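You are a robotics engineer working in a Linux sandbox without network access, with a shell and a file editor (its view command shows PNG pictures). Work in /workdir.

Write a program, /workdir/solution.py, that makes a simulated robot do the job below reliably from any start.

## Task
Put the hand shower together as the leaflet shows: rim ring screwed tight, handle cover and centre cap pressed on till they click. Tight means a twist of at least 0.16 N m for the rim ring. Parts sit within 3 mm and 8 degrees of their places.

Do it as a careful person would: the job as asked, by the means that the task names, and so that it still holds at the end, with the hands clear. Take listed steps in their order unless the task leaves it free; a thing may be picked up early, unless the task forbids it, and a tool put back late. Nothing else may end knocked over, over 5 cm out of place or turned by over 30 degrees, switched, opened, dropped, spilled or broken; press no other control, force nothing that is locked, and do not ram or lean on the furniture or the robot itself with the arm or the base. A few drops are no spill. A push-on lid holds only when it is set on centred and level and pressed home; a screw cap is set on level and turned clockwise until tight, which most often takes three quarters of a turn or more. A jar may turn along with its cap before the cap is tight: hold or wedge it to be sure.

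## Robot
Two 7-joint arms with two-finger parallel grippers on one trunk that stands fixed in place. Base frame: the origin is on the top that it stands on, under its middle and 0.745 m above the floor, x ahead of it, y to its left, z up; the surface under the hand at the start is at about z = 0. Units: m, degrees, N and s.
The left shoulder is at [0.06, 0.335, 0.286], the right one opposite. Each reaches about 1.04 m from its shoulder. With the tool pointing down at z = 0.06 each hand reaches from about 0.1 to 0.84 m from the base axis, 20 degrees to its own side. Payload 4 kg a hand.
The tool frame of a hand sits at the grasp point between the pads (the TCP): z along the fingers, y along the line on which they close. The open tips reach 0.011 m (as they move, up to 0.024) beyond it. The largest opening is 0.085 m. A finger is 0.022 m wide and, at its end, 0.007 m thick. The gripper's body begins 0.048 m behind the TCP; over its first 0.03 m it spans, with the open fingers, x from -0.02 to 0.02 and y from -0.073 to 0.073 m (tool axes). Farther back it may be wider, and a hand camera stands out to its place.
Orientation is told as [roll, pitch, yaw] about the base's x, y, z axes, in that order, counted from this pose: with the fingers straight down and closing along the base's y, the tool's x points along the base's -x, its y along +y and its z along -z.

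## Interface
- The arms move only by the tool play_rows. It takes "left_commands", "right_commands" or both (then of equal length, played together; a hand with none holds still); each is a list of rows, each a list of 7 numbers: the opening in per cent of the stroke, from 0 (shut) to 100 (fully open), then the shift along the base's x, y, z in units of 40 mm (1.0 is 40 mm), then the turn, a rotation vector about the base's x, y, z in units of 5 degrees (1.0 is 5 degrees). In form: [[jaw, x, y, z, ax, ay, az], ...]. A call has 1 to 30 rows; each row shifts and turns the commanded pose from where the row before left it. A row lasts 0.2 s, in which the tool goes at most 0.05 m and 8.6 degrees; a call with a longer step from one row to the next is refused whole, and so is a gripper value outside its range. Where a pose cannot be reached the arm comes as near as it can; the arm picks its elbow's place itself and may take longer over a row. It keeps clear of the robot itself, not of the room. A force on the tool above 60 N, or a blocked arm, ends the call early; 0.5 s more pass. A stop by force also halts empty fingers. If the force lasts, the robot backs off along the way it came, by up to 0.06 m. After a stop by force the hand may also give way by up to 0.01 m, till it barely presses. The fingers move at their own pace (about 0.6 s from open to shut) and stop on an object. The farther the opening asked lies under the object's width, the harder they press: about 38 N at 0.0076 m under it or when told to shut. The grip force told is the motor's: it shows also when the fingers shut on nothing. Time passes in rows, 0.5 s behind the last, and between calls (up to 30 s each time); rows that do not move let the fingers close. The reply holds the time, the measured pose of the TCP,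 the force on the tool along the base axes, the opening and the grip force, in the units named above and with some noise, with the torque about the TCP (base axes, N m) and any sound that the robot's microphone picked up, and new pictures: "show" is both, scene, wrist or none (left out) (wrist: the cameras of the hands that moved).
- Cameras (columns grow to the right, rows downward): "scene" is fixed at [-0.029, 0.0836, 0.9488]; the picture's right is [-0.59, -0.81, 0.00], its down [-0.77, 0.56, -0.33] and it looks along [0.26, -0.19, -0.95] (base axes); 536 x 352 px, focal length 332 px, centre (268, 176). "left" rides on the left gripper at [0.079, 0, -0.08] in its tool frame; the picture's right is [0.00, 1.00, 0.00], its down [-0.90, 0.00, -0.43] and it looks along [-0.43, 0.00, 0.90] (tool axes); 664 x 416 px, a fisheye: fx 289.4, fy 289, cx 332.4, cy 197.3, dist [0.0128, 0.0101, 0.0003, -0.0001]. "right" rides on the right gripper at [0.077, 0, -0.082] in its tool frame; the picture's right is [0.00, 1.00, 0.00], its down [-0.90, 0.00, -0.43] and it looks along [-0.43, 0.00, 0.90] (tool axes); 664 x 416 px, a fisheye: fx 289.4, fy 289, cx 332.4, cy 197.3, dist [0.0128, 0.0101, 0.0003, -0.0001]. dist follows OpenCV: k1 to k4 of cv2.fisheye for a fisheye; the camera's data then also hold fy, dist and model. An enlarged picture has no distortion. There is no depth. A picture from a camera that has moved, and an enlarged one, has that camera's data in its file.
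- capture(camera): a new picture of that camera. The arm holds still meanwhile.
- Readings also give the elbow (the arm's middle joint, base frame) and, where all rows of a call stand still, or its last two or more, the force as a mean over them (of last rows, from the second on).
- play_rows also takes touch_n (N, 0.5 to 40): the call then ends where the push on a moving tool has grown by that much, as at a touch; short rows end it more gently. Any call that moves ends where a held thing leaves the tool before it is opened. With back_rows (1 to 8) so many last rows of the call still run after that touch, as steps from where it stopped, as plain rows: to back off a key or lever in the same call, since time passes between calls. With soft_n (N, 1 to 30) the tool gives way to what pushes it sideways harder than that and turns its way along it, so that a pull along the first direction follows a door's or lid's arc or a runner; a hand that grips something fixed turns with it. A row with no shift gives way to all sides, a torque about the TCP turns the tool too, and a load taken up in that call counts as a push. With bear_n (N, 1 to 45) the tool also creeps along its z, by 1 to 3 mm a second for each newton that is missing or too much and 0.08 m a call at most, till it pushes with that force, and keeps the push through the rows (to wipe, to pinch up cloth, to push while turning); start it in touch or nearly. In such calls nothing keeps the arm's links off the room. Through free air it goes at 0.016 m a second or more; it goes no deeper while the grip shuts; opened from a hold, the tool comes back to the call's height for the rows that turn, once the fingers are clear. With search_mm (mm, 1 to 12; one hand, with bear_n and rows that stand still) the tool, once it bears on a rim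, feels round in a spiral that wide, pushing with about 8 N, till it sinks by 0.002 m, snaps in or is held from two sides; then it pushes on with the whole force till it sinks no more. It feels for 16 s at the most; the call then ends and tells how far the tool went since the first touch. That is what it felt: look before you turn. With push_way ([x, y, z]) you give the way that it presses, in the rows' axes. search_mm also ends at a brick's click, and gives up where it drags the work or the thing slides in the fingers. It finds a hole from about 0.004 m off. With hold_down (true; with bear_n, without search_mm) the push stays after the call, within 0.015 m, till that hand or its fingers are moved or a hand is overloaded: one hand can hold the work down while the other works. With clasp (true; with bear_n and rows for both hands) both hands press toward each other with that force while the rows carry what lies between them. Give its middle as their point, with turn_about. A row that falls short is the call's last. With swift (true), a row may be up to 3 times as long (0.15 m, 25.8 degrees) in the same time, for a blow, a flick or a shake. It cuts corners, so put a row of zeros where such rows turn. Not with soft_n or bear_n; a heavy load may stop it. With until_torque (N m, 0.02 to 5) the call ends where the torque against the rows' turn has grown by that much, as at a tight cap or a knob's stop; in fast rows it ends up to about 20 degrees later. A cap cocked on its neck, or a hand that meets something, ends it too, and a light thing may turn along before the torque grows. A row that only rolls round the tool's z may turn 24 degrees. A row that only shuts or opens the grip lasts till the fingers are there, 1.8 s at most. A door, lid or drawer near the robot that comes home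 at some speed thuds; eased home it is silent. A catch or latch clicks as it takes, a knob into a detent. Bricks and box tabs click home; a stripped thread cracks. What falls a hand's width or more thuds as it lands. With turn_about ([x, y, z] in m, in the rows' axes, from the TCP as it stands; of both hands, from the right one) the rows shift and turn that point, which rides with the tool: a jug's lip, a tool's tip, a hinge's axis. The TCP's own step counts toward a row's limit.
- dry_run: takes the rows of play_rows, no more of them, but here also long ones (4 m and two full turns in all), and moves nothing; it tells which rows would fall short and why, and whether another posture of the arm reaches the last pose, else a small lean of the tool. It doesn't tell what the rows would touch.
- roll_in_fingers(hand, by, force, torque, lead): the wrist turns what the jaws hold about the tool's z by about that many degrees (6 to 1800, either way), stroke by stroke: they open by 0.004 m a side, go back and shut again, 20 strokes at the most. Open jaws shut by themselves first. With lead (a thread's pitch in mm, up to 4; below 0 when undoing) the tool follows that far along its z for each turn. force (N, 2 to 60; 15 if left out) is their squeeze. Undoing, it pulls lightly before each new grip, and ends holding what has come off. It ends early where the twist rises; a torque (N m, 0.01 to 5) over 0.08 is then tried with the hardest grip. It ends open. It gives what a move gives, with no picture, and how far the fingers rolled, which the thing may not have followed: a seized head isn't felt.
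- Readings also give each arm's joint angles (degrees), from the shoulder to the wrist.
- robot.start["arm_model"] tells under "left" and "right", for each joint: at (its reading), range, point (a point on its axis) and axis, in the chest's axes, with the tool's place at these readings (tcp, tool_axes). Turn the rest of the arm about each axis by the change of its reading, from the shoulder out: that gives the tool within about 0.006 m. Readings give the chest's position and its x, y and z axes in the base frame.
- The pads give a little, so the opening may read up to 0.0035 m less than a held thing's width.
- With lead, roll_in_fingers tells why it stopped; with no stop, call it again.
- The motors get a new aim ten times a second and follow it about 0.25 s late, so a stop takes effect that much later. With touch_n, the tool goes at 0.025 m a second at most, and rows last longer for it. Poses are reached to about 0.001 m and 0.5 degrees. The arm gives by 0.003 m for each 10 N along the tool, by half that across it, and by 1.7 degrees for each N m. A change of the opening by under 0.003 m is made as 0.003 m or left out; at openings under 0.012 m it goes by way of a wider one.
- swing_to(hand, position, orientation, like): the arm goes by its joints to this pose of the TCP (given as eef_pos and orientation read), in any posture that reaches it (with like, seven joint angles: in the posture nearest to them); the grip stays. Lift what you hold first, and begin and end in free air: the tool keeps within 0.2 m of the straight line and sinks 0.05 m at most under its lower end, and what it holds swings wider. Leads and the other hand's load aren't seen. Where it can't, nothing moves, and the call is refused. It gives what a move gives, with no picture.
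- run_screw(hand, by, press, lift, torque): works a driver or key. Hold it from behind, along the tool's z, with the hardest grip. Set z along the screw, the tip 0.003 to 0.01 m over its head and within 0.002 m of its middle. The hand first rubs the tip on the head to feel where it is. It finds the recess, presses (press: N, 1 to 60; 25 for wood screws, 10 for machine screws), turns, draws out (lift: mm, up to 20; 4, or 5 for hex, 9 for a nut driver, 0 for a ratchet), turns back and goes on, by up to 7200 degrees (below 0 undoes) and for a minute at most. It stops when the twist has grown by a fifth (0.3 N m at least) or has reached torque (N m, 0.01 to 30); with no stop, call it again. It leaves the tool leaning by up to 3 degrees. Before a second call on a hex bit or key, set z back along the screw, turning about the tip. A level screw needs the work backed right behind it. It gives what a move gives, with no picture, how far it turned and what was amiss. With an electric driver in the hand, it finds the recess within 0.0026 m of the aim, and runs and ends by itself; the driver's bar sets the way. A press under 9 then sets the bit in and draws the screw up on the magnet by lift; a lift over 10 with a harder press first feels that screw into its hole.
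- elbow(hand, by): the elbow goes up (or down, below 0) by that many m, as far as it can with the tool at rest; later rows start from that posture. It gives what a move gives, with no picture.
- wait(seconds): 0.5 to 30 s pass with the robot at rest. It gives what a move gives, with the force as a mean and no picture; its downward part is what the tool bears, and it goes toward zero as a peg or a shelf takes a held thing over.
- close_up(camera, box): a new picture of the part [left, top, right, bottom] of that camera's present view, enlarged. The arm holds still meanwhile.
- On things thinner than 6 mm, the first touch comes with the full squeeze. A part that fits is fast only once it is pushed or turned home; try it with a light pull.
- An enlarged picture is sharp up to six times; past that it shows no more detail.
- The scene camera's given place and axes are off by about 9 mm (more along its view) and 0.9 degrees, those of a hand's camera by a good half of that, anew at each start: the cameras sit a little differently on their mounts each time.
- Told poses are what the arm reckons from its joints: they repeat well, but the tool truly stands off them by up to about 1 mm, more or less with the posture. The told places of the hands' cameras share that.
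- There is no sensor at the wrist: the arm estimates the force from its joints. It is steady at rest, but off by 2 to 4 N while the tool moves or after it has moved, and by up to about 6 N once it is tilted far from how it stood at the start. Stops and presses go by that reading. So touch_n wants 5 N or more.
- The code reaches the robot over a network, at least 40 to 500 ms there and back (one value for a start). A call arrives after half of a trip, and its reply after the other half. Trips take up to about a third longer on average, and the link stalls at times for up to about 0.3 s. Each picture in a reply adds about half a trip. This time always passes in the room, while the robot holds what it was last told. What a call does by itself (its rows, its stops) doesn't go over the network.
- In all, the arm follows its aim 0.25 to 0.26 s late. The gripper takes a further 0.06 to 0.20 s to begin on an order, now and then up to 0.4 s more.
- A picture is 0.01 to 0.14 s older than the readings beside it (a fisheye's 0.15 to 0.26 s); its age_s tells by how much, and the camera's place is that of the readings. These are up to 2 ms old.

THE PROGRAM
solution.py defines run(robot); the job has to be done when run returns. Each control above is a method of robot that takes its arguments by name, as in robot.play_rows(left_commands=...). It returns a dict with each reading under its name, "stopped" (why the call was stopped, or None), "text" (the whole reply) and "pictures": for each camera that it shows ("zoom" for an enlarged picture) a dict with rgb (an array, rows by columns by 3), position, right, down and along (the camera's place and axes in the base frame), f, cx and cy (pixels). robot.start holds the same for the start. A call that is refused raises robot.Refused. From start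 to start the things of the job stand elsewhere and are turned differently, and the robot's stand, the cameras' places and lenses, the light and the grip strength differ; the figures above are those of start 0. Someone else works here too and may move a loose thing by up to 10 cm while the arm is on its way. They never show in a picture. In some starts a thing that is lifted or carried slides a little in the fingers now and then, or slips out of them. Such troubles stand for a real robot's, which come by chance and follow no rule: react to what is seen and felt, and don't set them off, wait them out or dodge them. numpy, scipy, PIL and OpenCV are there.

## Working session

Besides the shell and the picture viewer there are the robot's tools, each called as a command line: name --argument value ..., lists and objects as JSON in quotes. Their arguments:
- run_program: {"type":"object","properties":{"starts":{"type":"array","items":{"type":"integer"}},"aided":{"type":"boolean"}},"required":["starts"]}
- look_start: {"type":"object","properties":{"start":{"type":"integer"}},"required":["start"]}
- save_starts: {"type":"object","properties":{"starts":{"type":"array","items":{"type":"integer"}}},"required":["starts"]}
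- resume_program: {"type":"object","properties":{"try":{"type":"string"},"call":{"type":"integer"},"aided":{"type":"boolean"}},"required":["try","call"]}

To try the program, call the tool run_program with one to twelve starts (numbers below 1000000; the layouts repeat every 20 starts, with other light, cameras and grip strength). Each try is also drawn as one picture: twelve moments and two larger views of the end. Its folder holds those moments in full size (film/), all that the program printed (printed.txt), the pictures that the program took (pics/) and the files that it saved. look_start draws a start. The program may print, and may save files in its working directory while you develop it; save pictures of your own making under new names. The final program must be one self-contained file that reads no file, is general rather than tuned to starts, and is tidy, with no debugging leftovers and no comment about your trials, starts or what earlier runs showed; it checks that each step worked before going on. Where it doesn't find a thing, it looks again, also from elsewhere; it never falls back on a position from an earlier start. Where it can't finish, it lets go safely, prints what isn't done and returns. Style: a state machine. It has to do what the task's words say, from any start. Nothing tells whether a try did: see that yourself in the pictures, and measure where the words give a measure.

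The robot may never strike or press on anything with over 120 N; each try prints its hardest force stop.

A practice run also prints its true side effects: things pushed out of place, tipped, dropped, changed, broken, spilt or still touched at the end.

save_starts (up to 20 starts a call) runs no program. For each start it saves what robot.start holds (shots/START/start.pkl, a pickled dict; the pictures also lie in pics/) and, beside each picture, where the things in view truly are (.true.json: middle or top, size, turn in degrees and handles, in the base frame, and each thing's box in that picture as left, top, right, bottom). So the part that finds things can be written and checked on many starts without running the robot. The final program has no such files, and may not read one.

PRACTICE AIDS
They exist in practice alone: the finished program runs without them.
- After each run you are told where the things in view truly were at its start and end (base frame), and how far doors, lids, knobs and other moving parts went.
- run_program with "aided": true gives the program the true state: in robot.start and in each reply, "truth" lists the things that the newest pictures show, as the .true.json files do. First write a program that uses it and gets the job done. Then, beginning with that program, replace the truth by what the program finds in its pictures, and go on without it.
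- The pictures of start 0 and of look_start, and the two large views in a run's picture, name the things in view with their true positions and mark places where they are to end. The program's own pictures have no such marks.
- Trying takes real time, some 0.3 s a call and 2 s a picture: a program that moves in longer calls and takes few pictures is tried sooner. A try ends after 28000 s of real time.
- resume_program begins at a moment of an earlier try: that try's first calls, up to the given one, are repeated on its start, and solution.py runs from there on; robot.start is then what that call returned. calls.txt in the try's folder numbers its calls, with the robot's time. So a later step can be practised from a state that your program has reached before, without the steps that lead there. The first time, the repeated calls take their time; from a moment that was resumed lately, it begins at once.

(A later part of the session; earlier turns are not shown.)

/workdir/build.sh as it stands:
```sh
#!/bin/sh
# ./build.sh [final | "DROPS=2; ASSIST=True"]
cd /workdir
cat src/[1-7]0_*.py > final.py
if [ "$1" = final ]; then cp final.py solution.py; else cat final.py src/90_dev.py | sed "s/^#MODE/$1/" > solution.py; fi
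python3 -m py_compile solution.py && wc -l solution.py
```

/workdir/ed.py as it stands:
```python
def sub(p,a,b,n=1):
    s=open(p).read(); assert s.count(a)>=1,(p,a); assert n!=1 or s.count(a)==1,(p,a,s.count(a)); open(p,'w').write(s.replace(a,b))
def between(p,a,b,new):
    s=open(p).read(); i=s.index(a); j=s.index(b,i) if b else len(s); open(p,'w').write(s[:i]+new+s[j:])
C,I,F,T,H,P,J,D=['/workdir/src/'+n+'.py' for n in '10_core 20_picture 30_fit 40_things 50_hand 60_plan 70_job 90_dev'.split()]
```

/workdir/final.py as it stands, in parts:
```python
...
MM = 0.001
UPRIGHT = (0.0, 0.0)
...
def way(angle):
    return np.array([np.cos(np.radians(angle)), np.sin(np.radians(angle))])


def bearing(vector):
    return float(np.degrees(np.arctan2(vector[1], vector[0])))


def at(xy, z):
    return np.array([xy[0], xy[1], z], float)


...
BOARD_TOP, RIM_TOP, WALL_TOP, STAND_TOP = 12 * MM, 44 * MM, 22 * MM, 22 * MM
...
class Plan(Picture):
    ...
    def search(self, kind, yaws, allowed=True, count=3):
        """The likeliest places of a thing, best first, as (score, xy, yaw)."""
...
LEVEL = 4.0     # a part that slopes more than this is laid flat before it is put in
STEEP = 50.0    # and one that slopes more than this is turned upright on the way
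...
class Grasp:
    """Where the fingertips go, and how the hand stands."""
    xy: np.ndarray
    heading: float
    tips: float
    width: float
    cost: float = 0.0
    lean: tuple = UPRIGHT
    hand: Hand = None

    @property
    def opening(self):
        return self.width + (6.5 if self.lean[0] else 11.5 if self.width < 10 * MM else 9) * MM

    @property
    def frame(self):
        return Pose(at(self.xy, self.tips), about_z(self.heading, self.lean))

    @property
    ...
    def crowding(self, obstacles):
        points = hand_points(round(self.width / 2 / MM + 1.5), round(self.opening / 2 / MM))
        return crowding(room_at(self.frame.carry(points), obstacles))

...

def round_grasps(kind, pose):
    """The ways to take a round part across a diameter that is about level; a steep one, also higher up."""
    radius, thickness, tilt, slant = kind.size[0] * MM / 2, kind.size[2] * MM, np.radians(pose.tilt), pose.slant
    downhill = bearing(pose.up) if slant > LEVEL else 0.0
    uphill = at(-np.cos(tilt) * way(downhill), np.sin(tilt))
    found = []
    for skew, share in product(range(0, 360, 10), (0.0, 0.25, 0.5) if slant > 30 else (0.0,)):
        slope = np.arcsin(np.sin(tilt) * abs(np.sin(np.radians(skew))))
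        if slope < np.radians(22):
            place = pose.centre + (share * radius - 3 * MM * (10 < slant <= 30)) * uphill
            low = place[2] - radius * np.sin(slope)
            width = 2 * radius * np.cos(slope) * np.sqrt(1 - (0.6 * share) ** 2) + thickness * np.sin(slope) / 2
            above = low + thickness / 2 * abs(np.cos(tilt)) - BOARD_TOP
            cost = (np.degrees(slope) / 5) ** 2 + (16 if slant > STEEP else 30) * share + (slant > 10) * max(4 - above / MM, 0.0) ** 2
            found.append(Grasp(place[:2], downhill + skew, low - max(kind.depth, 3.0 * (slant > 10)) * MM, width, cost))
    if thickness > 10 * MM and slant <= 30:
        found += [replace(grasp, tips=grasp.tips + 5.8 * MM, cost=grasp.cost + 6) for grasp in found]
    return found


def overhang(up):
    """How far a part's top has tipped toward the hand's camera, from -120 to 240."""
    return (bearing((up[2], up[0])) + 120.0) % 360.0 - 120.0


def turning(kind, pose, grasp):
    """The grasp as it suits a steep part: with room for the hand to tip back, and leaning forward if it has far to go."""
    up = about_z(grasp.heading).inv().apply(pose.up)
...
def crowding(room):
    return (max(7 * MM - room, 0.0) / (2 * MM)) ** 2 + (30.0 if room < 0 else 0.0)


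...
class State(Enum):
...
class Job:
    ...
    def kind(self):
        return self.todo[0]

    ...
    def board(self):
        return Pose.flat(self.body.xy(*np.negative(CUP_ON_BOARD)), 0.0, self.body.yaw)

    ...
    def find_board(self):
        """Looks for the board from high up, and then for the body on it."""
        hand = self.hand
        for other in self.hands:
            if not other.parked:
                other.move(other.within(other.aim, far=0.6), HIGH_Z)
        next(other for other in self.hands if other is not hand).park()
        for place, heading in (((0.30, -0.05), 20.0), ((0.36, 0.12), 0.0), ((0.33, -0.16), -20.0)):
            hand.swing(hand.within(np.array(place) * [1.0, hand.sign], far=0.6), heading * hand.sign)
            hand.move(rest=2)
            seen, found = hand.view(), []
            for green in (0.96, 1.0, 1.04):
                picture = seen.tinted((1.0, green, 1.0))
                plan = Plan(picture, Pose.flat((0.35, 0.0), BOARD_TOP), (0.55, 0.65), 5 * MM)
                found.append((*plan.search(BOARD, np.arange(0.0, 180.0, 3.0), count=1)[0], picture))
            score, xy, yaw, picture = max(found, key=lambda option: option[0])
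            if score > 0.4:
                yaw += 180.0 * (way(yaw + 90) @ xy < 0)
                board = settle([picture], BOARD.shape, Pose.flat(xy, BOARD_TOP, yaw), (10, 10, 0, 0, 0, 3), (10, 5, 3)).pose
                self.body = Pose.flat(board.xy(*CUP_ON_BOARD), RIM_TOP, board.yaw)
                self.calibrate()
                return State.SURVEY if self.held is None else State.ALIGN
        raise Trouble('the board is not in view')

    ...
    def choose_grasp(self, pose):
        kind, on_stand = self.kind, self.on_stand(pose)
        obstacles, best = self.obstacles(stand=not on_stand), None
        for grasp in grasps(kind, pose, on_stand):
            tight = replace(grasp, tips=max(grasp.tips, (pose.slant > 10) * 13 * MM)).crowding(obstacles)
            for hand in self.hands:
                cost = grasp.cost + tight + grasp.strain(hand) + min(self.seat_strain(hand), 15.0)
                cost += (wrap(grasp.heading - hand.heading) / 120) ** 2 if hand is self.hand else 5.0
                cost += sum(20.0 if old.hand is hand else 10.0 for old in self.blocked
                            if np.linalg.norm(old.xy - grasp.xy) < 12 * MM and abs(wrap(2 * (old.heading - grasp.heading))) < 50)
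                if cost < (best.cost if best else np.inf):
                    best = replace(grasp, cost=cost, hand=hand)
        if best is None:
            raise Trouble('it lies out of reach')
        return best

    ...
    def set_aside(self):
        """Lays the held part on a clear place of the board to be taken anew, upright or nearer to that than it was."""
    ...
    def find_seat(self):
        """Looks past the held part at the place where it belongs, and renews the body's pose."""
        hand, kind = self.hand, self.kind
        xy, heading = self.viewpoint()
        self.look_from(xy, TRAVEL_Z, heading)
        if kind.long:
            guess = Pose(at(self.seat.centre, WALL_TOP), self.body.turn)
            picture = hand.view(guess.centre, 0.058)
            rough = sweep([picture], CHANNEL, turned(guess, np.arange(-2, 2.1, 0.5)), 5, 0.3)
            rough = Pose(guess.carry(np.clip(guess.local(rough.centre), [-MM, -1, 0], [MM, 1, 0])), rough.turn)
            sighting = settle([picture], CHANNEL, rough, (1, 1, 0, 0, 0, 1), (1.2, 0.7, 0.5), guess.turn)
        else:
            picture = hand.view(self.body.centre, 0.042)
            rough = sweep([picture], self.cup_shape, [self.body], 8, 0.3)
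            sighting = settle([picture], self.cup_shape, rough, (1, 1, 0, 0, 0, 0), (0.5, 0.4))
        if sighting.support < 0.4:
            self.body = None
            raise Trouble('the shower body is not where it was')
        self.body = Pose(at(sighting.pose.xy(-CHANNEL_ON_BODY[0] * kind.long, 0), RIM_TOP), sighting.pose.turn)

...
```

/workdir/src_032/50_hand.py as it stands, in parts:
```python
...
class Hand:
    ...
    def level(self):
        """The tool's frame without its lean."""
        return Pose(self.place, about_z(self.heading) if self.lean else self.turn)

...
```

```bash
cd /workdir && cat src/90_dev.py && cat t43.py && cat lg.sh
```

```text
# ======== development hooks
import pickle as _pk
_LOG=open('log.txt','w'); _N=[0]; _J=[None]; _T={}; _CLK=[0]; _CALLS=[0]
def _log(*a): print(f'[{_CALLS[0]} {_CLK[0]:.0f}s]',*a,file=_LOG,flush=True)
def _mm(v,d=1): return np.round(np.asarray(v)*1000,d).tolist()
class _Robot:
    def __init__(s,r): s._r=r; s.start=r.start; s.Refused=r.Refused
    def __getattr__(s,n):
        f=getattr(s._r,n)
        def g(**k):
            r=f(**k); _CALLS[0]+=1; _CLK[0]=r.get('clock',_CLK[0])
            for t in r.get('truth') or []: _T[t['name']]=t
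            extra=[l for l in r['text'].split('\n') if not re.match(r'(clock|left_|right_|chest|picture|scene|left|right|zoom|truth|stops so far)',l) and l.strip()]
            if n not in('capture','close_up') and (extra or r['stopped']): _log('   ',n,{a:b for a,b in k.items() if 'commands' not in a and a not in('like',)},'->',' | '.join(extra)[:330])
            return r
        return g
class _Plain(_Robot):
    def __getattr__(s,n): return getattr(s._r,n)
_settle=settle
def settle(pictures,shape,start,*a,**k):
    s=_settle(pictures,shape,start,*a,**k); _LAST.append((pictures,shape,s)); return s
_LAST=[]
def _dump(tag):
    seen={}
    for pictures,shape,s in _LAST:
        for p in pictures: seen[id(p)]=(p,shape,s)
    for p,shape,s in seen.values():
        if type(p) is not Picture: continue
        im=np.ascontiguousarray(p.rgb[...,::-1].copy())
        for e in shape:
            for q in traced(p,e,s.pose)[1]:
                if abs(q).max()<1e4: cv2.circle(im,(int(q[0]*8),int(q[1]*8)),7,(0,255,255),-1,cv2.LINE_AA,3)
        _N[0]+=1; cv2.imwrite(f'o{_N[0]:03d}_{tag}.jpg',im)
        _pk.dump(dict(rgb=cv2.imencode('.png',p.rgb)[1],f=p.f,fy=p.fy,cx=p.cx,cy=p.cy,dist=p.dist,place=p.place,axes=p.axes,tint=p.tint,centre=s.pose.centre,quat=s.pose.turn.as_quat(),truth=dict(_T),tool=(_J[0].hand.place,_J[0].hand.turn.as_quat(),_J[0].hand.gap)),open(f'o{_N[0]:03d}_{tag}.pkl','wb')) if KEEP else None
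    for pictures,shape,s in _LAST[-3:]:
        _log(f'      fit {tag} o{_N[0]:03d} c={_mm(s.pose.centre)} tilt={s.pose.tilt:.1f} yaw={s.pose.yaw:.1f} sup={s.support:.2f}')
    _LAST.clear()
def _truth(k):
    t=_T.get(k.name); return '' if not t else f"TRUE {_mm(t.get('centre',[0,0,0]),0)} tilt {t['tilt']} yaw {t['yaw']}"
def _hook(name):
    f=getattr(Job,name)
    def g(s,*a,**k):
        _J[0]=s; kind=s.todo[0] if s.todo else CAP; r=None
        try:
            r=f(s,*a,**k); return r
        except Exception as e:
            r=f'!! {e}'; raise
        finally:
            if name=='calibrate': del _LAST[:-1]
            _dump(name+'_'+kind.name.split()[0]+kind.name.split()[1][0]); h=s.hand; x=''
            if name=='calibrate' and h.mount is not None: x=f'mount {_mm(h.mount[:3])} {np.round(np.degrees(h.mount[3:]),2).tolist()}'
            if name=='approach' and s.grasp: x=f'grasp {s.grasp.hand.side} hd {s.grasp.heading:.0f} tips {s.grasp.tips*1000:.1f} cost {s.grasp.cost:.1f}'
            if name in('pick','measure_held') and s.held: x=f'held {_mm(s.held.centre)} tilt {s.held.tilt:.1f} yaw {s.held.yaw:.1f}'
            if name=='survey': x=str({k.name[:6]:_mm(p.centre[:2],0) for k,p in s.lying.items()})
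            if name=='feel_top' and isinstance(r,float): r=round(r*1000,1)
            if name=='find_seat' and s.body: x=f'seat {_mm(s.seat.centre)}'
            _log(f"{name} {kind.name} -> {getattr(r,'name',r) if not isinstance(r,Pose) else 'pose'} | {h.side[0]} {_mm(h.place)} hd {h.heading:.0f} gap {h.gap*1000:.1f} {x} {_truth(kind)}")
    setattr(Job,name,g)
for _n in [s.name.lower() for s in State]+['calibrate','confirm','find_seat','measure_held','feel_top']:
    if _n!='align': _hook(_n)
_lower=Hand.lower
def _lw(s,z,*a):
    p=s.place.copy(); r=_lower(s,z,*a); j=_J[0]
    _log(f'      lower from {_mm(p)} to {z*1000:.1f}: touch={r} at {_mm(s.place)} tips {s.tips*1000:.1f}'+(f' part z {(s.place[2]+j.held.centre[2])*1000:.1f}' if j and j.held else '')); return r
Hand.lower=_lw
KEEP=False
_VIEWS=[]
_view=Hand.view
def _vw(s,*a):
    p=_view(s,*a); _VIEWS.append(p); del _VIEWS[:-6]; return p
Hand.view=_vw
def _ser(p): return dict(rgb=cv2.imencode('.png',p.rgb)[1],f=p.f,fy=p.fy,cx=p.cx,cy=p.cy,dist=p.dist,place=p.place,axes=p.axes,tint=p.tint)
def _ps(p): return None if p is None else (p.centre,p.turn.as_quat())
def _save(tag,s,**k):
    _N[0]+=1; _pk.dump(dict(kind=s.kind.name,pics=[_ser(p) for p in _VIEWS],truth=dict(_T),body=_ps(s.body),todo=[k.name for k in s.todo],lying={k.name:_ps(p) for k,p in s.lying.items()},**k),open(f'd{_N[0]:03d}_{tag}.pkl','wb')); return _N[0]
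class _Skip(Exception): pass
_inspect=Job.inspect
def _insp(s,guess):
    _VIEWS.clear(); r=_inspect(s,guess); k=s.kind; t=_T.get(k.name)
    if not(s.handled or len(_VIEWS)>1 or MOVE): return r
    n=_save('inspect',s,guess=_ps(guess),result=_ps(r))
    if not t: return r
    c=np.array(t['centre']); tilt=t['tilt'] if k is not CARTRIDGE else (r.tilt if r else 0)
    if k is SEAL: tilt=min(tilt,180-tilt)
    near=np.linalg.norm((c-guess.centre)[:2])<.035
    ok=(r is None and not near) or (r is not None and np.linalg.norm(r.centre-c)<.004 and abs(r.tilt-tilt)<10)
    _log(f"  INSPECT d{n:03d} {k.name} {'ok' if ok else 'WRONG'} views {len(_VIEWS)} got {r and _mm(r.centre)} {r and round(r.tilt)} true {_mm(c,0)} {t['tilt']} body {_mm(s.body.local(c)[:2],0)}")
    if ok or not ASSIST: return r
    if not near: return None
    if tilt>120 and k is not CAP:
        if k in(COVER,RING): raise _Skip()
        tilt=180-tilt
    if k.long: ps=[Pose(c,about_z(t['yaw'],(ro,pi))) for ro in ((0,) if k is CARTRIDGE else range(-120,121,10)) for pi in range(-60,61,5)]; ps=[p for p in ps if k is CARTRIDGE or abs(p.tilt-tilt)<6]
    else: ps=[turned(Pose.flat(c,c[2]),[tilt],at(way(a),0.))[0] for a in range(0,360,10)]
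    shape=(Outline(drum(k.size[0]/2,-k.size[2]/2,k.size[2]/2-1),'grey'),) if k.shade=='grey' else k.shape
    return sweep(_VIEWS[-2:],shape,ps,1,1.)
Job.inspect=_insp
_survey=Job.survey
def _sv(s):
    _VIEWS.clear()
    try: r=_survey(s)
    except Trouble: r=None
    k=s.kind; t=_T.get(k.name)
    if s.handled and t:
        del _VIEWS[:max(0,[i for i,p in enumerate(_VIEWS) if p.dist is not None][-1])]; del _VIEWS[1:]
        n=_save('survey',s); c=np.array(t['centre']); g=s.lying.get(k)
        ok=g is not None and np.linalg.norm((g.centre-c)[:2])<.015
        _log(f"  SURVEY d{n:03d} {k.name} {'ok' if ok else 'WRONG'} got {g and _mm(g.centre[:2],0)} yaw {g and round(g.yaw)} true {_mm(c,0)} tilt {t['tilt']} yaw {t['yaw']}")
        if not ok and ASSIST: s.lying[k]=Pose.flat(c,.025,t['yaw']); return State.APPROACH
    if r is None: raise Trouble('it is not in view')
    return r
Job.survey=_sv
_align=Job.align; _DROPS={}; _RNG=[None]
def _al(s):
    k,h,g=s.kind,s.hand,_RNG[0]
    if _DROPS.get(k,0)>=DROPS or g.random()<.15: return _align(s)
    _DROPS[k]=_DROPS.get(k,0)+1; x=g.random(); d=way(g.uniform(0,360))
    others=[p.centre[:2] for p in s.lying.values()]+[s.board.xy(*STAND_ON_BOARD)]
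    if x<.5: target=s.body.xy(0,0)+way(g.uniform(0,360))*np.sqrt(g.random())*(.032+k.size[1]*.0005)
    elif x<.7: target=s.body.xy(g.uniform(40,150),g.uniform(-25,25))
    else: target=others[g.integers(len(others))]+way(g.uniform(0,360))*np.sqrt(g.random())*(.022+k.size[1]*.0005)
    target=h.within(target-h.turn.apply(s.held.centre)[:2],.29,.67); hd=h.azimuth(target)+g.uniform(-60,60)*(k is not SEAL)
    s.go(target-.035*d,TRAVEL_Z,hd); h.move(target+.035*d,gap=h.gap+.004); h.grip(0.); h.grip(0.)
    t=_T.get(k.name); _log(f'  DROP {k.name} at body {_mm(s.body.local(at(target,0))[:2],0)}')
    s.confirm_hold(); return _align(s)
Job.align=_al
def run(robot):
    if 'scene' not in (robot.start.get('pictures') or {}):
        st=dict(robot.wait(seconds=.5)); st['pictures']={c:robot.capture(camera=c)['pictures'][c] for c in('left','right','scene')}; robot=_Robot(robot); robot.start=st; robot.__class__=_Plain
    _RNG[0]=np.random.default_rng(int(robot.start['pictures']['scene']['rgb'].sum())+SEED)
    j=Job(_Robot(robot)); j.todo=j.todo[FIRST:LAST]; j.handled=HANDLED; j.run()
def _run(s):
    state=State.FIND_BOARD
    while s.todo:
        s.visits+=1; skip=False
        try: state=getattr(s,state.name.lower())()
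        except (Trouble,s.robot.Refused) as e: _log('TROUBLE',s.kind.name,e); s.troubles+=1; state=State.RECOVER
        except _Skip: skip=True
        if s.todo and (skip or s.troubles>9 or s.visits>80):
            t=_T.get(s.kind.name); print('SKIPPED',s.kind.name,'flipped' if skip else ''); _log('SKIPPED',s.kind.name)
            for step in (s.get_clear,s.put_down):
                with suppress(Trouble,s.robot.Refused): step()
            s.lying.pop(s.kind,None)
            if s.kind in(WHEEL,SPREADER,NOZZLE): s.todo=[s.kind]
            state=s.next_part()
    s.finish()
FLIP=False; DROPS=0; ASSIST=False; FIRST=0; SEED=0; LAST=8; HANDLED=False
MOVE=''; SKEW=None
#MODE
if DROPS: Job.run=_run

if FLIP:
    _INV=[True]; _i2=Job.inspect; _p2=Job.pick
    def _insp2(s,g):
        r=_i2(s,g)
        return Pose(r.centre,r.turn*about_z(0.,(180.,0.))) if r is not None and _INV[0] else r
    def _pick2(s):
        if s.lying[s.kind].tilt>LEVEL: return _p2(s)
        t=_T.get(s.kind.name); print(s.kind.name,'inverted' if _INV[0] else 'restored','true tilt',t and t['tilt'],'asides',s.asides,'troubles',s.troubles); _log('PHASE')
        _INV[0]=not _INV[0]; s.asides=0
        if not _INV[0]: return State.SURVEY
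        _DONE[s.kind]=s.lying[s.kind]; return s.next_part()
    _DONE={}; _o2=Job.obstacles
    def _obs2(s,stand=True): return np.vstack([_o2(s,stand)]+[footprint(k,p) for k,p in _DONE.items()])
    def _run2(s):
        s.todo=[k for k in PARTS if k.name.split()[-1] in FLIP or k.name.split()[0] in FLIP]; s.todo+=[k for k in PARTS if k not in s.todo]; n=len(PARTS)-len(FLIP.split()); state=State.FIND_BOARD
        while len(s.todo)>n:
            s.visits+=1
            try: state=getattr(s,state.name.lower())()
            except (Trouble,s.robot.Refused) as e: _log('TROUBLE',s.kind.name,e); s.troubles+=1; state=State.RECOVER
            if s.troubles>5 or s.visits>45:
                print('GAVE UP',s.kind.name,_INV[0]); _INV[0]=True
                for step in (s.get_clear,s.put_down):
                    with suppress(Trouble,s.robot.Refused): step()
                state=s.next_part()
        s.finish()
    Job.inspect,Job.pick,Job.obstacles,Job.run=_insp2,_pick2,_obs2,_run2; Job.cup_shape=OPEN_CUP

if MOVE:
    _OUT={}; _o3=Job.obstacles
    def _obs3(s,stand=True): return np.vstack([_o3(s,stand)]+[footprint(k,p) for k,p in _OUT.items() if k is not s.kind])
    def _lay(s,xy,hd,floor):
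        h=s.hand; c=s.held.centre
        s.go(xy-about_z(hd).apply(c)[:2],heading=hd); z=floor+half_height(s.kind,h.turn*s.held.turn)-h.turn.apply(c)[2]
        s.go(z=z+.02,step=.02); h.lower(z-.003,2*MM); _OUT[s.kind]=Pose.flat(xy,.02,hd); s.held=None; s.rise(h.gap+.011)
    def _grab(s,limit):
        state=State.APPROACH if s.body else State.FIND_BOARD
        while state is not State.ALIGN and s.troubles<=limit and s.visits<30:
            s.visits+=1
            try: state=getattr(s,state.name.lower())()
            except (Trouble,s.robot.Refused) as e: _log('TROUBLE',s.kind.name,e); s.troubles+=1; state=State.RECOVER
        return state is State.ALIGN
    def _run3(s):
        g=_RNG[0]; names=[k for k in PARTS if k.name.split()[-1] in MOVE or k.name.split()[0] in MOVE]; rest=[k for k in PARTS if k not in names]
        s.todo=names+rest
        for k in names:
            if _grab(s,4):
                ob=np.vstack([_obs3(s)]); best=None
                for _ in range(3000):
                    u,v=g.uniform(-380,380),g.uniform(-215,215); xy=s.board.xy(u,v); hd=s.hand.azimuth(xy)+g.uniform(-60,60)
                    if not k.size[0]*MM/2+.003<s.outside(xy)<.09 or min(xy[0],.62-xy[0])<.06: continue
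                    if strain(s.hand,xy,hd)>1.5 or room_at(at(xy,.013)[None],ob)<k.size[0]*MM/2+.02: continue
                    if Grasp(xy,hd,.013,s.hand.gap).crowding(ob)>0: continue
                    best=xy,hd; break
                if best is None: best=s.free_spots(ob)[0][1],s.hand.heading
                try: _lay(s,*best,BOARD_TOP*(s.outside(best[0])<0)); _log('LAID',k.name,round(u),round(v),_truth(k))
                except Trouble as e: _log('TROUBLE laying',e); s.get_clear(); s.put_down()
            s.next_part()
        s.todo=names+rest; s.lying={}; _log('PHASE')
        for k in names:
            ok=_grab(s,5); print(k.name,'picked' if ok else 'FAILED','troubles',s.troubles,_mm(s.board.local(_OUT[k].centre)[:2],0) if k in _OUT else None)
            with suppress(Trouble):
                if ok: _lay(s,s.hand.tool.carry(s.held.centre)[:2],s.hand.heading,BOARD_TOP*(s.outside(s.hand.place)<0))
            s.lying.pop(k,None); s.next_part()
            if not s.todo: break
        s.finish()
    Job.obstacles,Job.run=_obs3,_run3; Job.cup_shape=OPEN_CUP

if SKEW:
    _in4=Job.insert; _SK=list(SKEW)
    def _ins4(s):
        if _SK: s.held=Pose(s.held.centre+at(_SK.pop(0),0)*MM,s.held.turn)
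        return _in4(s)
    Job.insert=_ins4
    Job.next_part=lambda s: State.FINISH
import re,glob,numpy as np
for f in sorted(glob.glob('runs/04[234]_*/log.txt')+glob.glob('runs/03[3-6]_*/log.txt')):
    last=None; low=None
    for l in open(f):
        m=re.match(r'\[\d+ (\d+)s\] approach (swirl wheel|spreader plate|nozzle plate|rim ring) -> PICK.*tips (\S+) cost (\S+) TRUE (\[.*?\]) tilt (\d+)',l)
        if m: last=m
        x=re.search(r'lower from.*touch=(\w+).*tips (\S+)',l)
        if x: low=x
        m=re.match(r'\[\d+ (\d+)s\] pick (\w+ \w+) -> (.*?) \|',l)
        if m and last and last[2]==m[2] and 8<min(int(last[6]),180-int(last[6]))<40 and eval(last[5])[2]<19:
            print(f[5:17],m[2][:6],'z',eval(last[5])[2],'tilt',last[6],'want',last[3],'cost',last[4],'got',low[2].strip(),low[1],m[3][:30])
#!/bin/sh
# lg.sh run_start pattern [width]
grep -vE "^\[[0-9]+ [0-9]+s\] +(fit|lower|play_rows|swing_to|roll_in)" runs/$1/log.txt | sed -E 's/\.0([],])/\1/g; s/, /,/g; s/bead cartridge/CART/; s/handle cover/COVER/; s/swirl wheel/WHEEL/; s/spreader plate/SPR/; s/nozzle plate/NOZ/; s/rim seal/SEAL/; s/rim ring/RING/; s/centre cap/CAP/' | grep -E "$2" | cut -c1-${3:-190}
```

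```bash
cd /workdir && python3 t43.py; ls runs | tail -30; ./lg.sh 036_start45 "WHEEL" 220 | head -30; echo; ./lg.sh 042_start135 "WHEEL" 220 | head -30
```

```text
033_start40/ swirl  z 15.0 tilt 33 want 17.6 cost 9.1 got 20.2 False !! the fingers did not close o
033_start40/ swirl  z 14.0 tilt 27 want 5.1 cost 4.7 got 11.6 True SET_ASIDE
033_start42/ swirl  z 13.0 tilt 24 want 9.0 cost 0.1 got 11.7 False SET_ASIDE
033_start42/ spread z 14.0 tilt 28 want 8.8 cost 7.5 got 11.7 False SET_ASIDE
033_start43/ swirl  z 11.0 tilt 21 want 3.3 cost 7.0 got 11.8 True !! the fingers did not close o
033_start49/ swirl  z 11.0 tilt 20 want 2.6 cost 7.2 got 11.7 True !! the fingers did not close o
033_start52/ swirl  z 15.0 tilt 31 want 11.9 cost 1.0 got 13.5 False SET_ASIDE
036_start45/ swirl  z 15.0 tilt 33 want 11.8 cost 1.2 got 13.3 False !! the fingers did not close o
036_start60/ swirl  z 15.0 tilt 31 want 18.1 cost 9.2 got 19.9 False !! the fingers did not close o
036_start60/ swirl  z 13.0 tilt 25 want 5.3 cost 4.4 got 11.1 True SET_ASIDE
036_start63/ swirl  z 11.0 tilt 21 want 2.6 cost 6.7 got 11.4 True !! the fingers did not close o
036_start65/ swirl  z 15.0 tilt 33 want 11.3 cost 1.2 got 13.2 False SET_ASIDE
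036_start69/ swirl  z 11.0 tilt 20 want 2.5 cost 7.2 got 10.0 True !! the fingers did not close o
036_start72/ swirl  z 15.0 tilt 31 want 12.4 cost 1.3 got 14.6 False SET_ASIDE
042_start124 swirl  z 14.0 tilt 28 want 8.3 cost 1.5 got 9.7 False SET_ASIDE
042_start125 swirl  z 15.0 tilt 34 want 12.4 cost 1.2 got 14.0 False SET_ASIDE
042_start128 swirl  z 15.0 tilt 32 want 12.6 cost 1.7 got 13.6 False SET_ASIDE
042_start129 swirl  z 11.0 tilt 20 want 4.0 cost 32.0 got 12.4 True !! the fingers did not close o
042_start132 swirl  z 15.0 tilt 31 want 11.8 cost 1.3 got 12.3 False !! it slipped out of the finge
042_start132 swirl  z 12.0 tilt 23 want 6.0 cost 20.0 got 11.7 True !! it slipped out of the finge
042_start132 swirl  z 12.0 tilt 23 want 5.3 cost 24.8 got 11.7 True SET_ASIDE
042_start135 swirl  z 14.0 tilt 28 want 9.5 cost 4.8 got 11.7 False !! the fingers did not close o
043_start101
043_start102
043_start103
043_start107
043_start108
043_start112
043_start113
043_start116
043_start117
044_start100
044_start101
044_start107
044_start112
044_start113
044_start116
045_start136
045_start137
045_start138
045_start139
045_start140
045_start141
045_start142
045_start143
045_start144
045_start145
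045_start146
045_start147
046_start147
047_start147
048_start147
[105 208s]   INSPECT d015 WHEEL ok views 2 got [169.5,73.5,14.8] 33 true [170,74,15] 33 body [-257,33]
[105 208s] approach WHEEL -> PICK | r [186.8,16.2,114.8] hd 30 gap 85.1 grasp right hd 135 tips 11.8 cost 1.2 TRUE [170,74,15] tilt 33 yaw -132.0
[112 230s] pick WHEEL -> !! the fingers did not close on it | r [170.5,75,36.1] hd 135 gap 55.3  TRUE [168,149,4] tilt 0 yaw -158.0
[114 234s] recover WHEEL -> APPROACH | r [169.8,73.4,105.6] hd 135 gap 65.2  TRUE [168,149,4] tilt 0 yaw -158.0
[116 236s] approach WHEEL -> !! it is not where it was seen | r [171.9,73,104.9] hd 105 gap 85.1 grasp right hd 135 tips 11.8 cost 1.2 TRUE [168,149,4] tilt 0 yaw -158.0
[117 237s] recover WHEEL -> APPROACH | r [171.9,72.9,104.7] hd 105 gap 85.1  TRUE [168,149,4] tilt 0 yaw -158.0
[117 237s] approach WHEEL -> SURVEY | r [171.9,72.9,104.7] hd 105 gap 85.1 grasp right hd 135 tips 11.8 cost 1.2 TRUE [168,149,4] tilt 0 yaw -158.0
[120 240s] confirm WHEEL -> True | r [333.8,-178.3,299.7] hd 45 gap 85.1  TRUE [168,149,4] tilt 0 yaw -158.0
[121 240s] confirm WHEEL -> False | r [333.8,-178.3,299.7] hd 45 gap 85.1  TRUE [168,149,4] tilt 0 yaw -158.0
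[122 240s] confirm WHEEL -> False | r [333.8,-178.3,299.7] hd 45 gap 85.1  TRUE [168,149,4] tilt 0 yaw -158.0
[122 240s] survey WHEEL -> APPROACH | r [333.8,-178.3,299.7] hd 45 gap 85.1 {'swirl ': [174,139],'spread': [244,-104],'nozzle': [362,-44],'rim se': [176,-14],'centre': [503,-170]} TRUE [168,149,4] tilt 0 yaw -158.0
[124 247s] approach WHEEL -> PICK | r [176,138.2,104] hd 70 gap 85.1 grasp right hd 70 tips 2.8 cost 0.1 TRUE [168,149,4] tilt 0 yaw -158.0
[131 260s] pick WHEEL -> ALIGN | r [168.4,147.7,103.9] hd 70 gap 46.4 held [0.1,0,-19.2] tilt 0.0 yaw 0.0 TRUE [168,148,85] tilt 0 yaw -158.0
[133 263s] find_seat WHEEL -> None | r [265.8,-158.7,103.4] hd 22 gap 46.4 seat [329,-131.1,22] TRUE [266,-158,84] tilt 0 yaw 154.0
[134 263s] measure_held WHEEL -> True | r [265.8,-158.7,103.4] hd 22 gap 46.4 held [0.2,-0.1,-19.5] tilt 0.2 yaw -0.0 TRUE [266,-158,84] tilt 0 yaw 154.0
[143 277s] insert WHEEL -> CHECK | r [328.2,-131.9,105.2] hd 22 gap 56.0  TRUE [329,-131,22] tilt 0 yaw 153.0
[147 287s] feel_top WHEEL -> -0.5 | r [329.9,-130.6,50.4] hd 22 gap 12.7  TRUE [329,-131,22] tilt 0 yaw 153.0
[148 288s] check WHEEL -> APPROACH | r [329.1,-131,104.9] hd 22 gap 12.7  TRUE [329,-131,22] tilt 0 yaw 153.0

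[104 207s]   INSPECT d015 WHEEL ok views 2 got [273.3,135.8,14.1] 28 true [274,136,14] 28 body [-227,150]
[104 207s] approach WHEEL -> APPROACH | r [220.1,102.6,115] hd -40 gap 85.3 grasp left hd 225 tips 9.7 cost 9.9 TRUE [274,136,14] tilt 28 yaw 114.0
[111 238s]   INSPECT d018 WHEEL ok views 2 got [273.4,135.8,14] 28 true [274,136,14] 28 body [-227,150]
[111 238s] approach WHEEL -> PICK | l [322.6,114.7,115] hd -135 gap 85.3 grasp left hd 225 tips 9.5 cost 4.8 TRUE [274,136,14] tilt 28 yaw 114.0
[120 265s] pick WHEEL -> !! the fingers did not close on it | l [274.9,136.5,35.6] hd -135 gap 55.1  TRUE [325,158,4] tilt 0 yaw 95.0
[123 270s] recover WHEEL -> APPROACH | l [274.6,137,100.5] hd -135 gap 65.3  TRUE [325,158,4] tilt 0 yaw 95.0
[127 274s]   INSPECT d021 WHEEL ok views 2 got None None true [325,158,4] 0 body [-206,202]
[127 274s] approach WHEEL -> !! it is not where it was seen | l [273.7,136.5,114.9] hd -75 gap 85.3 grasp left hd 225 tips 9.5 cost 4.8 TRUE [325,158,4] tilt 0 yaw 95.0
[129 287s] recover WHEEL -> APPROACH | l [273.7,136.5,114.8] hd -75 gap 85.3  TRUE [325,158,4] tilt 0 yaw 95.0
[129 287s] approach WHEEL -> SURVEY | l [273.7,136.5,114.8] hd -75 gap 85.3 grasp left hd 225 tips 9.5 cost 4.8 TRUE [325,158,4] tilt 0 yaw 95.0
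[131 291s] survey WHEEL -> APPROACH | l [332.3,-177,299.4] hd 45 gap 85.3 {'spread': [199,-109],'nozzle': [361,-53],'rim se': [175,-13],'rim ri': [325,-276],'centre': [555,-353],'swirl ': [328,-130]} TRUE [325,158,4] til
[133 296s] approach WHEEL -> !! it is not where it was seen | l [329.2,-131.2,103.7] hd -20 gap 85.3 grasp left hd 225 tips 9.5 cost 4.8 TRUE [325,158,4] tilt 0 yaw 95.0
[135 299s] recover WHEEL -> APPROACH | l [329.1,-131.3,105] hd -20 gap 85.3  TRUE [325,158,4] tilt 0 yaw 95.0
[135 299s] approach WHEEL -> SURVEY | l [329.1,-131.3,105] hd -20 gap 85.3 grasp left hd 225 tips 9.5 cost 4.8 TRUE [325,158,4] tilt 0 yaw 95.0
[137 301s] survey WHEEL -> !! it is not in view | l [380.6,-127.3,340.2] hd 45 gap 85.3 {'spread': [199,-109],'nozzle': [360,-53],'rim se': [177,-13],'rim ri': [326,-277],'centre': [555,-353]} TRUE [325,158,4] tilt 0 yaw
[139 305s] recover WHEEL -> APPROACH | l [380.5,-127.4,340] hd 45 gap 85.3  TRUE [325,158,4] tilt 0 yaw 95.0
[139 305s] approach WHEEL -> SURVEY | l [380.5,-127.4,340] hd 45 gap 85.3 grasp left hd 225 tips 9.5 cost 4.8 TRUE [325,158,4] tilt 0 yaw 95.0
[141 308s] survey WHEEL -> !! it is not in view | l [211.4,-112.6,270.3] hd 45 gap 85.3 {'spread': [197,-109],'rim se': [175,-13],'rim ri': [327,-277],'centre': [347,-50]} TRUE [325,158,4] tilt 0 yaw 95.0
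[143 312s] recover WHEEL -> APPROACH | l [211.6,-112.7,270.2] hd 45 gap 85.3  TRUE [325,158,4] tilt 0 yaw 95.0
[143 312s] approach WHEEL -> SURVEY | l [211.6,-112.7,270.2] hd 45 gap 85.3 grasp left hd 225 tips 9.5 cost 4.8 TRUE [325,158,4] tilt 0 yaw 95.0
[145 314s] survey WHEEL -> !! it is not in view | l [366.8,-242.9,269.9] hd 45 gap 85.3 {'spread': [199,-109],'nozzle': [360,-52],'rim se': [176,-12],'rim ri': [326,-275],'centre': [556,-353]} TRUE [325,158,4] tilt 0 yaw
[147 318s] recover WHEEL -> APPROACH | l [366.8,-242.7,269.9] hd 45 gap 85.3  TRUE [325,158,4] tilt 0 yaw 95.0
[147 318s] approach WHEEL -> SURVEY | l [366.8,-242.7,269.9] hd 45 gap 85.3 grasp left hd 225 tips 9.5 cost 4.8 TRUE [325,158,4] tilt 0 yaw 95.0
[149 320s] survey WHEEL -> APPROACH | l [331.9,-176.4,299.8] hd 45 gap 85.3 {'spread': [198,-109],'nozzle': [361,-53],'rim se': [175,-13],'rim ri': [325,-276],'centre': [556,-354],'swirl ': [328,-130]} TRUE [325,158,4] t
[151 324s] approach WHEEL -> !! it is not where it was seen | l [328.4,-130.8,104.9] hd -20 gap 85.3 grasp left hd 225 tips 9.5 cost 4.8 TRUE [325,158,4] tilt 0 yaw 95.0
[153 327s] recover WHEEL -> APPROACH | l [328.4,-130.9,105.1] hd -20 gap 85.3  TRUE [325,158,4] tilt 0 yaw 95.0
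[153 327s] approach WHEEL -> SURVEY | l [328.4,-130.9,105.1] hd -20 gap 85.3 grasp left hd 225 tips 9.5 cost 4.8 TRUE [325,158,4] tilt 0 yaw 95.0
[155 330s] survey WHEEL -> !! it is not in view | l [331.8,-177,300] hd 45 gap 85.3 {'spread': [199,-109],'nozzle': [361,-53],'rim se': [176,-12],'rim ri': [326,-275],'centre': [556,-354]} TRUE [325,158,4] tilt 0 yaw 95.
[157 334s] recover WHEEL -> APPROACH | l [331.8,-177,299.9] hd 45 gap 85.3  TRUE [325,158,4] tilt 0 yaw 95.0
[157 334s] approach WHEEL -> SURVEY | l [331.8,-177,299.9] hd 45 gap 85.3 grasp left hd 225 tips 9.5 cost 4.8 TRUE [325,158,4] tilt 0 yaw 95.0
```

```bash
cd /workdir && cat > e.py <<'EOF'
from ed import *
sub(P,"""    lean: tuple = UPRIGHT
    hand: Hand = None
""","""    lean: tuple = UPRIGHT
    beside: bool = False    # the fingers have to pass the board's edge; they may not come to rest on it
    hand: Hand = None
""")
between(P,'def round_grasps','def overhang','''def round_grasps(kind, pose):
    """The ways to take a round part across a diameter that is about level.

    A steep one is also taken higher up, and one that slopes gently lower down, where it may hang off the board.
    """
    radius, thickness, tilt, slant = kind.size[0] * MM / 2, kind.size[2] * MM, np.radians(pose.tilt), pose.slant
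    downhill = bearing(pose.up) if slant > LEVEL else 0.0
    uphill = at(-np.cos(tilt) * way(downhill), np.sin(tilt))
    shifts = (0.0, radius / 4, radius / 2) if slant > 30 else (-3 * MM, -7 * MM) if slant > 10 else (0.0,)
    found = []
    for skew, shift in product(range(0, 360, 10), shifts):
        slope = np.arcsin(np.sin(tilt) * abs(np.sin(np.radians(skew))))
        if slope < np.radians(22):
            place, share, beside = pose.centre + shift * uphill, max(shift / radius, 0.0), shift < -5 * MM
            low = place[2] - radius * np.sin(slope)
            width = 2 * radius * np.cos(slope) * np.sqrt(1 - (0.6 * share) ** 2) + thickness * np.sin(slope) / 2
            above = low + thickness / 2 * abs(np.cos(tilt)) - BOARD_TOP
            cost = (np.degrees(slope) / 5) ** 2 + (16 if slant > STEEP else 30) * share
            cost += 1.0 if beside else (slant > 10) * max(5 - above / MM, 0.0) ** 2
            tips = low - max(kind.depth, 3.0 * (slant > 10)) * MM
            found.append(Grasp(place[:2], downhill + skew, tips, width, cost, beside=beside))
    if thickness > 10 * MM and slant <= 30:
        found += [replace(grasp, tips=grasp.tips + 5.8 * MM, cost=grasp.cost + 6) for grasp in found if not grasp.beside]
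    return found


''')
sub(J,"tight = replace(grasp, tips=max(grasp.tips, (pose.slant > 10) * 13 * MM)).crowding(obstacles)",
"""lowest = BOARD_TOP + MM if pose.slant > 10 and not grasp.beside else 0.0
            tight = replace(grasp, tips=max(grasp.tips, lowest)).crowding(obstacles)""")
sub(H,"""        return abs(float(re.search(r'fingers rolled: (-?[\\d.]+)', self.text).group(1)))""",
"""        rolled = re.search(r'fingers rolled: (-?[\\d.]+)', self.text)
        return abs(float(rolled.group(1))) if rolled else 0.0""")
sub(J,"""        if sighting.support < 0.4:
            self.body = None
""","""        if sighting.support < 0.4:
            self.set_aside()
            self.body = None
""")
sub(J,"return State.SURVEY if self.held is None else State.ALIGN","return State.SURVEY")
EOF
python3 e.py && ./build.sh && cat t30.py | head -40; for r in 033_start43 033_start49 036_start63 036_start69 042_start129 042_start132; do echo $r; ./lg.sh $r "WHEEL" 200 | head -6; done
```

```text
1967 solution.py
"blot search on stored survey pictures"
from rl import *
import sys
def pic(q): return Picture(dict(rgb=cv2.imdecode(q['rgb'],1),f=q['f'],fy=q['fy'],cx=q['cx'],cy=q['cy'],dist=q['dist'],model='fisheye' if q['dist'] is not None else None,position=q['place'],right=q['axes'][:,0],down=q['axes'][:,1],along=q['axes'][:,2]),None,q['tint'])
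def job(d):
    j=Job.__new__(Job); j.body=Pose(d['body'][0],Rotation.from_quat(d['body'][1])); j.todo=[q for q in PARTS if q.name in d['todo']]
    j.lying={k:Pose(v[0],Rotation.from_quat(v[1])) for k in PARTS for n,v in d['lying'].items() if n==k.name and n!=d['kind']}; return j
def cases():
    for f in sorted(glob.glob('runs/*/d*_survey.pkl')):
        d=pickle.load(open(f,'rb')); k=next(k for k in PARTS if k.name==d['kind'])
        if k.shade!='grey': continue
        j=job(d); j.todo=[k]+[q for q in j.todo if q is not k]
        yield f[5:8]+f[14:16]+f[18:21],j,k,pic(d['pics'][0]),np.array(d['truth'][k.name]['centre']),d['truth'][k.name]['tilt']
    for n in '364 372 379 387 395 410'.split():
        p=Picture(raw(f'runs/039_start122/pics/{n}_left.png')); j=Job.__new__(Job); j.body=Pose.flat((.293,-.166),RIM_TOP,-45); j.todo=[RING,CAP]; j.lying={CAP:Pose.flat((.476,-.217),.018)}
        z=Picture(raw('runs/039_start122/pics/334_zoom.png'))
        b=np.median(p.colours(j.body.carry(disc_patch(42,60,-32))),axis=0); p.tint=BOARD_COLOUR/(b/b.sum())
        yield '122_'+n,j,RING,p,np.array([.293,-.166,.043]),0
if __name__=='__main__':
    ims=[]
    for name,j,k,p,c,tilt in cases():
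        board=j.board; plan=Plan([p],Pose.flat(board.centre,.02,board.yaw),(.31,.14),MM)
        if name[:3]=='122' or len(ims)<6 and hash(name)%5==0:
            g=plan.shade('grey')[...,0]; e=np.linalg.norm(np.gradient(blurred(plan.shade('light'),1.)[...,0]),axis=0)
            det=ramp(blurred(e,3.),.012,.025)
            ims.append(np.hstack([np.clip(plan.rgb[...,::-1],0,255)]+[np.repeat(x[...,None],3,2)*255 for x in (g,g*det)]).astype(np.uint8))
    cv2.imwrite('v/c.png',cv2.resize(np.vstack(ims[:4]+ims[-6::2]),None,fx=.8,fy=.8,interpolation=cv2.INTER_AREA))
033_start43
[141 253s]   INSPECT d030 WHEEL ok views 2 got [236.8,113.7,11.4] 21 true [237,114,11] 21 body [-238,158]
[141 253s] approach WHEEL -> PICK | r [222.5,59.3,114] hd 140 gap 85.2 grasp right hd 195 tips 3.3 cost 7.0 TRUE [237,114,11] tilt 21 yaw -48.0
[148 274s] pick WHEEL -> !! the fingers did not close on it | r [240.9,119,44.9] hd -165 gap 54.9  TRUE [238,123,22] tilt 90 yaw 15.0
[148 274s] TROUBLE WHEEL the fingers did not close on it
[150 278s] recover WHEEL -> APPROACH | r [239.4,115.8,104.8] hd -165 gap 64.8  TRUE [238,123,22] tilt 90 yaw 15.0
[154 281s]   INSPECT d033 WHEEL ok views 2 got [237.8,122.7,23] 90 true [238,123,22] 90 body [-244,165]
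033_start49
[88 163s] approach WHEEL -> SURVEY | r [308.5,-152.5,115] hd -30 gap 85.2 grasp right hd -2 tips 15.0 cost 1.1 TRUE [282,141,11] tilt 20 yaw 1.0
[91 166s] confirm WHEEL -> True | r [331.9,-177.1,299.8] hd 45 gap 85.2  TRUE [282,141,11] tilt 20 yaw 1.0
[91 166s] survey WHEEL -> APPROACH | r [331.9,-177.1,299.8] hd 45 gap 85.2 {'swirl ': [285,137],'spread': [441,-82],'nozzle': [312,-33],'rim se': [177,-13],'rim ri': [219,-99],'centre': [409,-51]} TRU
[95 173s]   INSPECT d020 WHEEL ok views 2 got [282.8,141,10.2] 18 true [282,141,11] 20 body [-226,158]
[95 173s] approach WHEEL -> PICK | r [285.5,82.4,115.4] hd 160 gap 85.2 grasp right hd 197 tips 2.6 cost 7.2 TRUE [282,141,11] tilt 20 yaw 1.0
[105 194s] pick WHEEL -> !! the fingers did not close on it | r [284.6,143.1,33.5] hd -164 gap 55.2  TRUE [277,167,4] tilt 0 yaw 17.0
036_start63
[105 195s]   INSPECT d016 WHEEL ok views 2 got [237.2,114.4,10.5] 20 true [237,114,11] 21 body [-237,158]
[105 195s] approach WHEEL -> PICK | r [241.1,57.7,115.1] hd 160 gap 85.3 grasp right hd 196 tips 2.6 cost 6.7 TRUE [237,114,11] tilt 21 yaw -48.0
[112 214s] pick WHEEL -> !! the fingers did not close on it | r [241.2,118.2,42.4] hd -164 gap 55.1  TRUE [231,140,4] tilt 0 yaw -43.0
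[114 217s] recover WHEEL -> APPROACH | r [241.1,117.9,105.3] hd -164 gap 65.3  TRUE [231,140,4] tilt 0 yaw -43.0
[116 219s] approach WHEEL -> !! it is not where it was seen | r [237,114.6,104.8] hd 166 gap 85.3 grasp right hd 196 tips 2.6 cost 6.7 TRUE [231,140,4] tilt 0 yaw -43.0
[117 220s] recover WHEEL -> APPROACH | r [237,114.5,104.8] hd 166 gap 85.3  TRUE [231,140,4] tilt 0 yaw -43.0
036_start69
[97 197s]   INSPECT d016 WHEEL ok views 2 got [282.8,140.9,10.3] 19 true [282,141,11] 20 body [-225,160]
[97 197s] approach WHEEL -> PICK | r [294.8,83.9,114.7] hd 170 gap 85.1 grasp right hd 196 tips 2.5 cost 7.2 TRUE [282,141,11] tilt 20 yaw 1.0
[107 221s] pick WHEEL -> !! the fingers did not close on it | r [285,142.5,32] hd -164 gap 55.1  TRUE [279,161,4] tilt 0 yaw 14.0
[109 224s] recover WHEEL -> APPROACH | r [284.9,142.4,104.9] hd -164 gap 65.7  TRUE [279,161,4] tilt 0 yaw 14.0
[111 226s] approach WHEEL -> APPROACH | r [282.8,140.7,105.3] hd 166 gap 85.1 grasp right hd 200 tips 2.8 cost 53.2 TRUE [279,161,4] tilt 0 yaw 14.0
[113 229s] approach WHEEL -> PICK | r [279.8,161.6,105] hd -160 gap 85.1 grasp right hd 200 tips 2.8 cost 54.0 TRUE [279,161,4] tilt 0 yaw 14.0
042_start129
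[100 205s]   INSPECT d015 WHEEL ok views 2 got [282,140.6,10.5] 19 true [282,141,11] 20 body [-225,161]
[100 205s] approach WHEEL -> APPROACH | r [270.3,73.2,114.8] hd 150 gap 85.0 grasp left hd 205 tips 3.9 cost 37.0 TRUE [282,141,11] tilt 20 yaw 1.0
[107 233s]   INSPECT d018 WHEEL ok views 2 got [283.2,139.5,10.6] 19 true [282,141,11] 20 body [-225,161]
[107 233s] approach WHEEL -> PICK | l [321.2,103.5,114.7] hd -155 gap 84.6 grasp left hd 206 tips 4.0 cost 32.0 TRUE [282,141,11] tilt 20 yaw 1.0
[114 256s] pick WHEEL -> !! the fingers did not close on it | l [285.7,140.8,34] hd -154 gap 55.0  TRUE [313,212,4] tilt 0 yaw 4.0
[117 260s] recover WHEEL -> APPROACH | l [285.7,141,105.2] hd -154 gap 64.7  TRUE [313,212,4] tilt 0 yaw 4.0
042_start132
[103 182s]   INSPECT d014 WHEEL ok views 2 got [131.4,-163.1,14.8] 31 true [132,-163,15] 31 body [38,-107]
[103 182s] approach WHEEL -> PICK | l [186.3,-135.4,114.8] hd -80 gap 85.3 grasp left hd 0 tips 11.8 cost 1.3 TRUE [132,-163,15] tilt 31 yaw 152.0
[113 208s] pick WHEEL -> !! it slipped out of the fingers | l [132,-163.1,104.5] hd 0 gap 35.7  TRUE [135,-162,17] tilt 15 yaw 163.0
[116 212s] recover WHEEL -> APPROACH | l [131.7,-163.1,105.3] hd 1 gap 9.9  TRUE [125,-162,12] tilt 23 yaw 160.0
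[116 212s] approach WHEEL -> SURVEY | l [131.7,-163.1,105.3] hd 1 gap 9.9 grasp left hd 0 tips 11.8 cost 1.3 TRUE [125,-162,12] tilt 23 yaw 160.0
[118 214s] survey WHEEL -> APPROACH | l [209.3,-158.8,300.2] hd 0 gap 85.3 {'swirl ': [128,-163],'spread': [254,-13],'nozzle': [351,-62],'rim se': [214,64],'rim ri': [330,-217],'centre': [293,-107]} T
```

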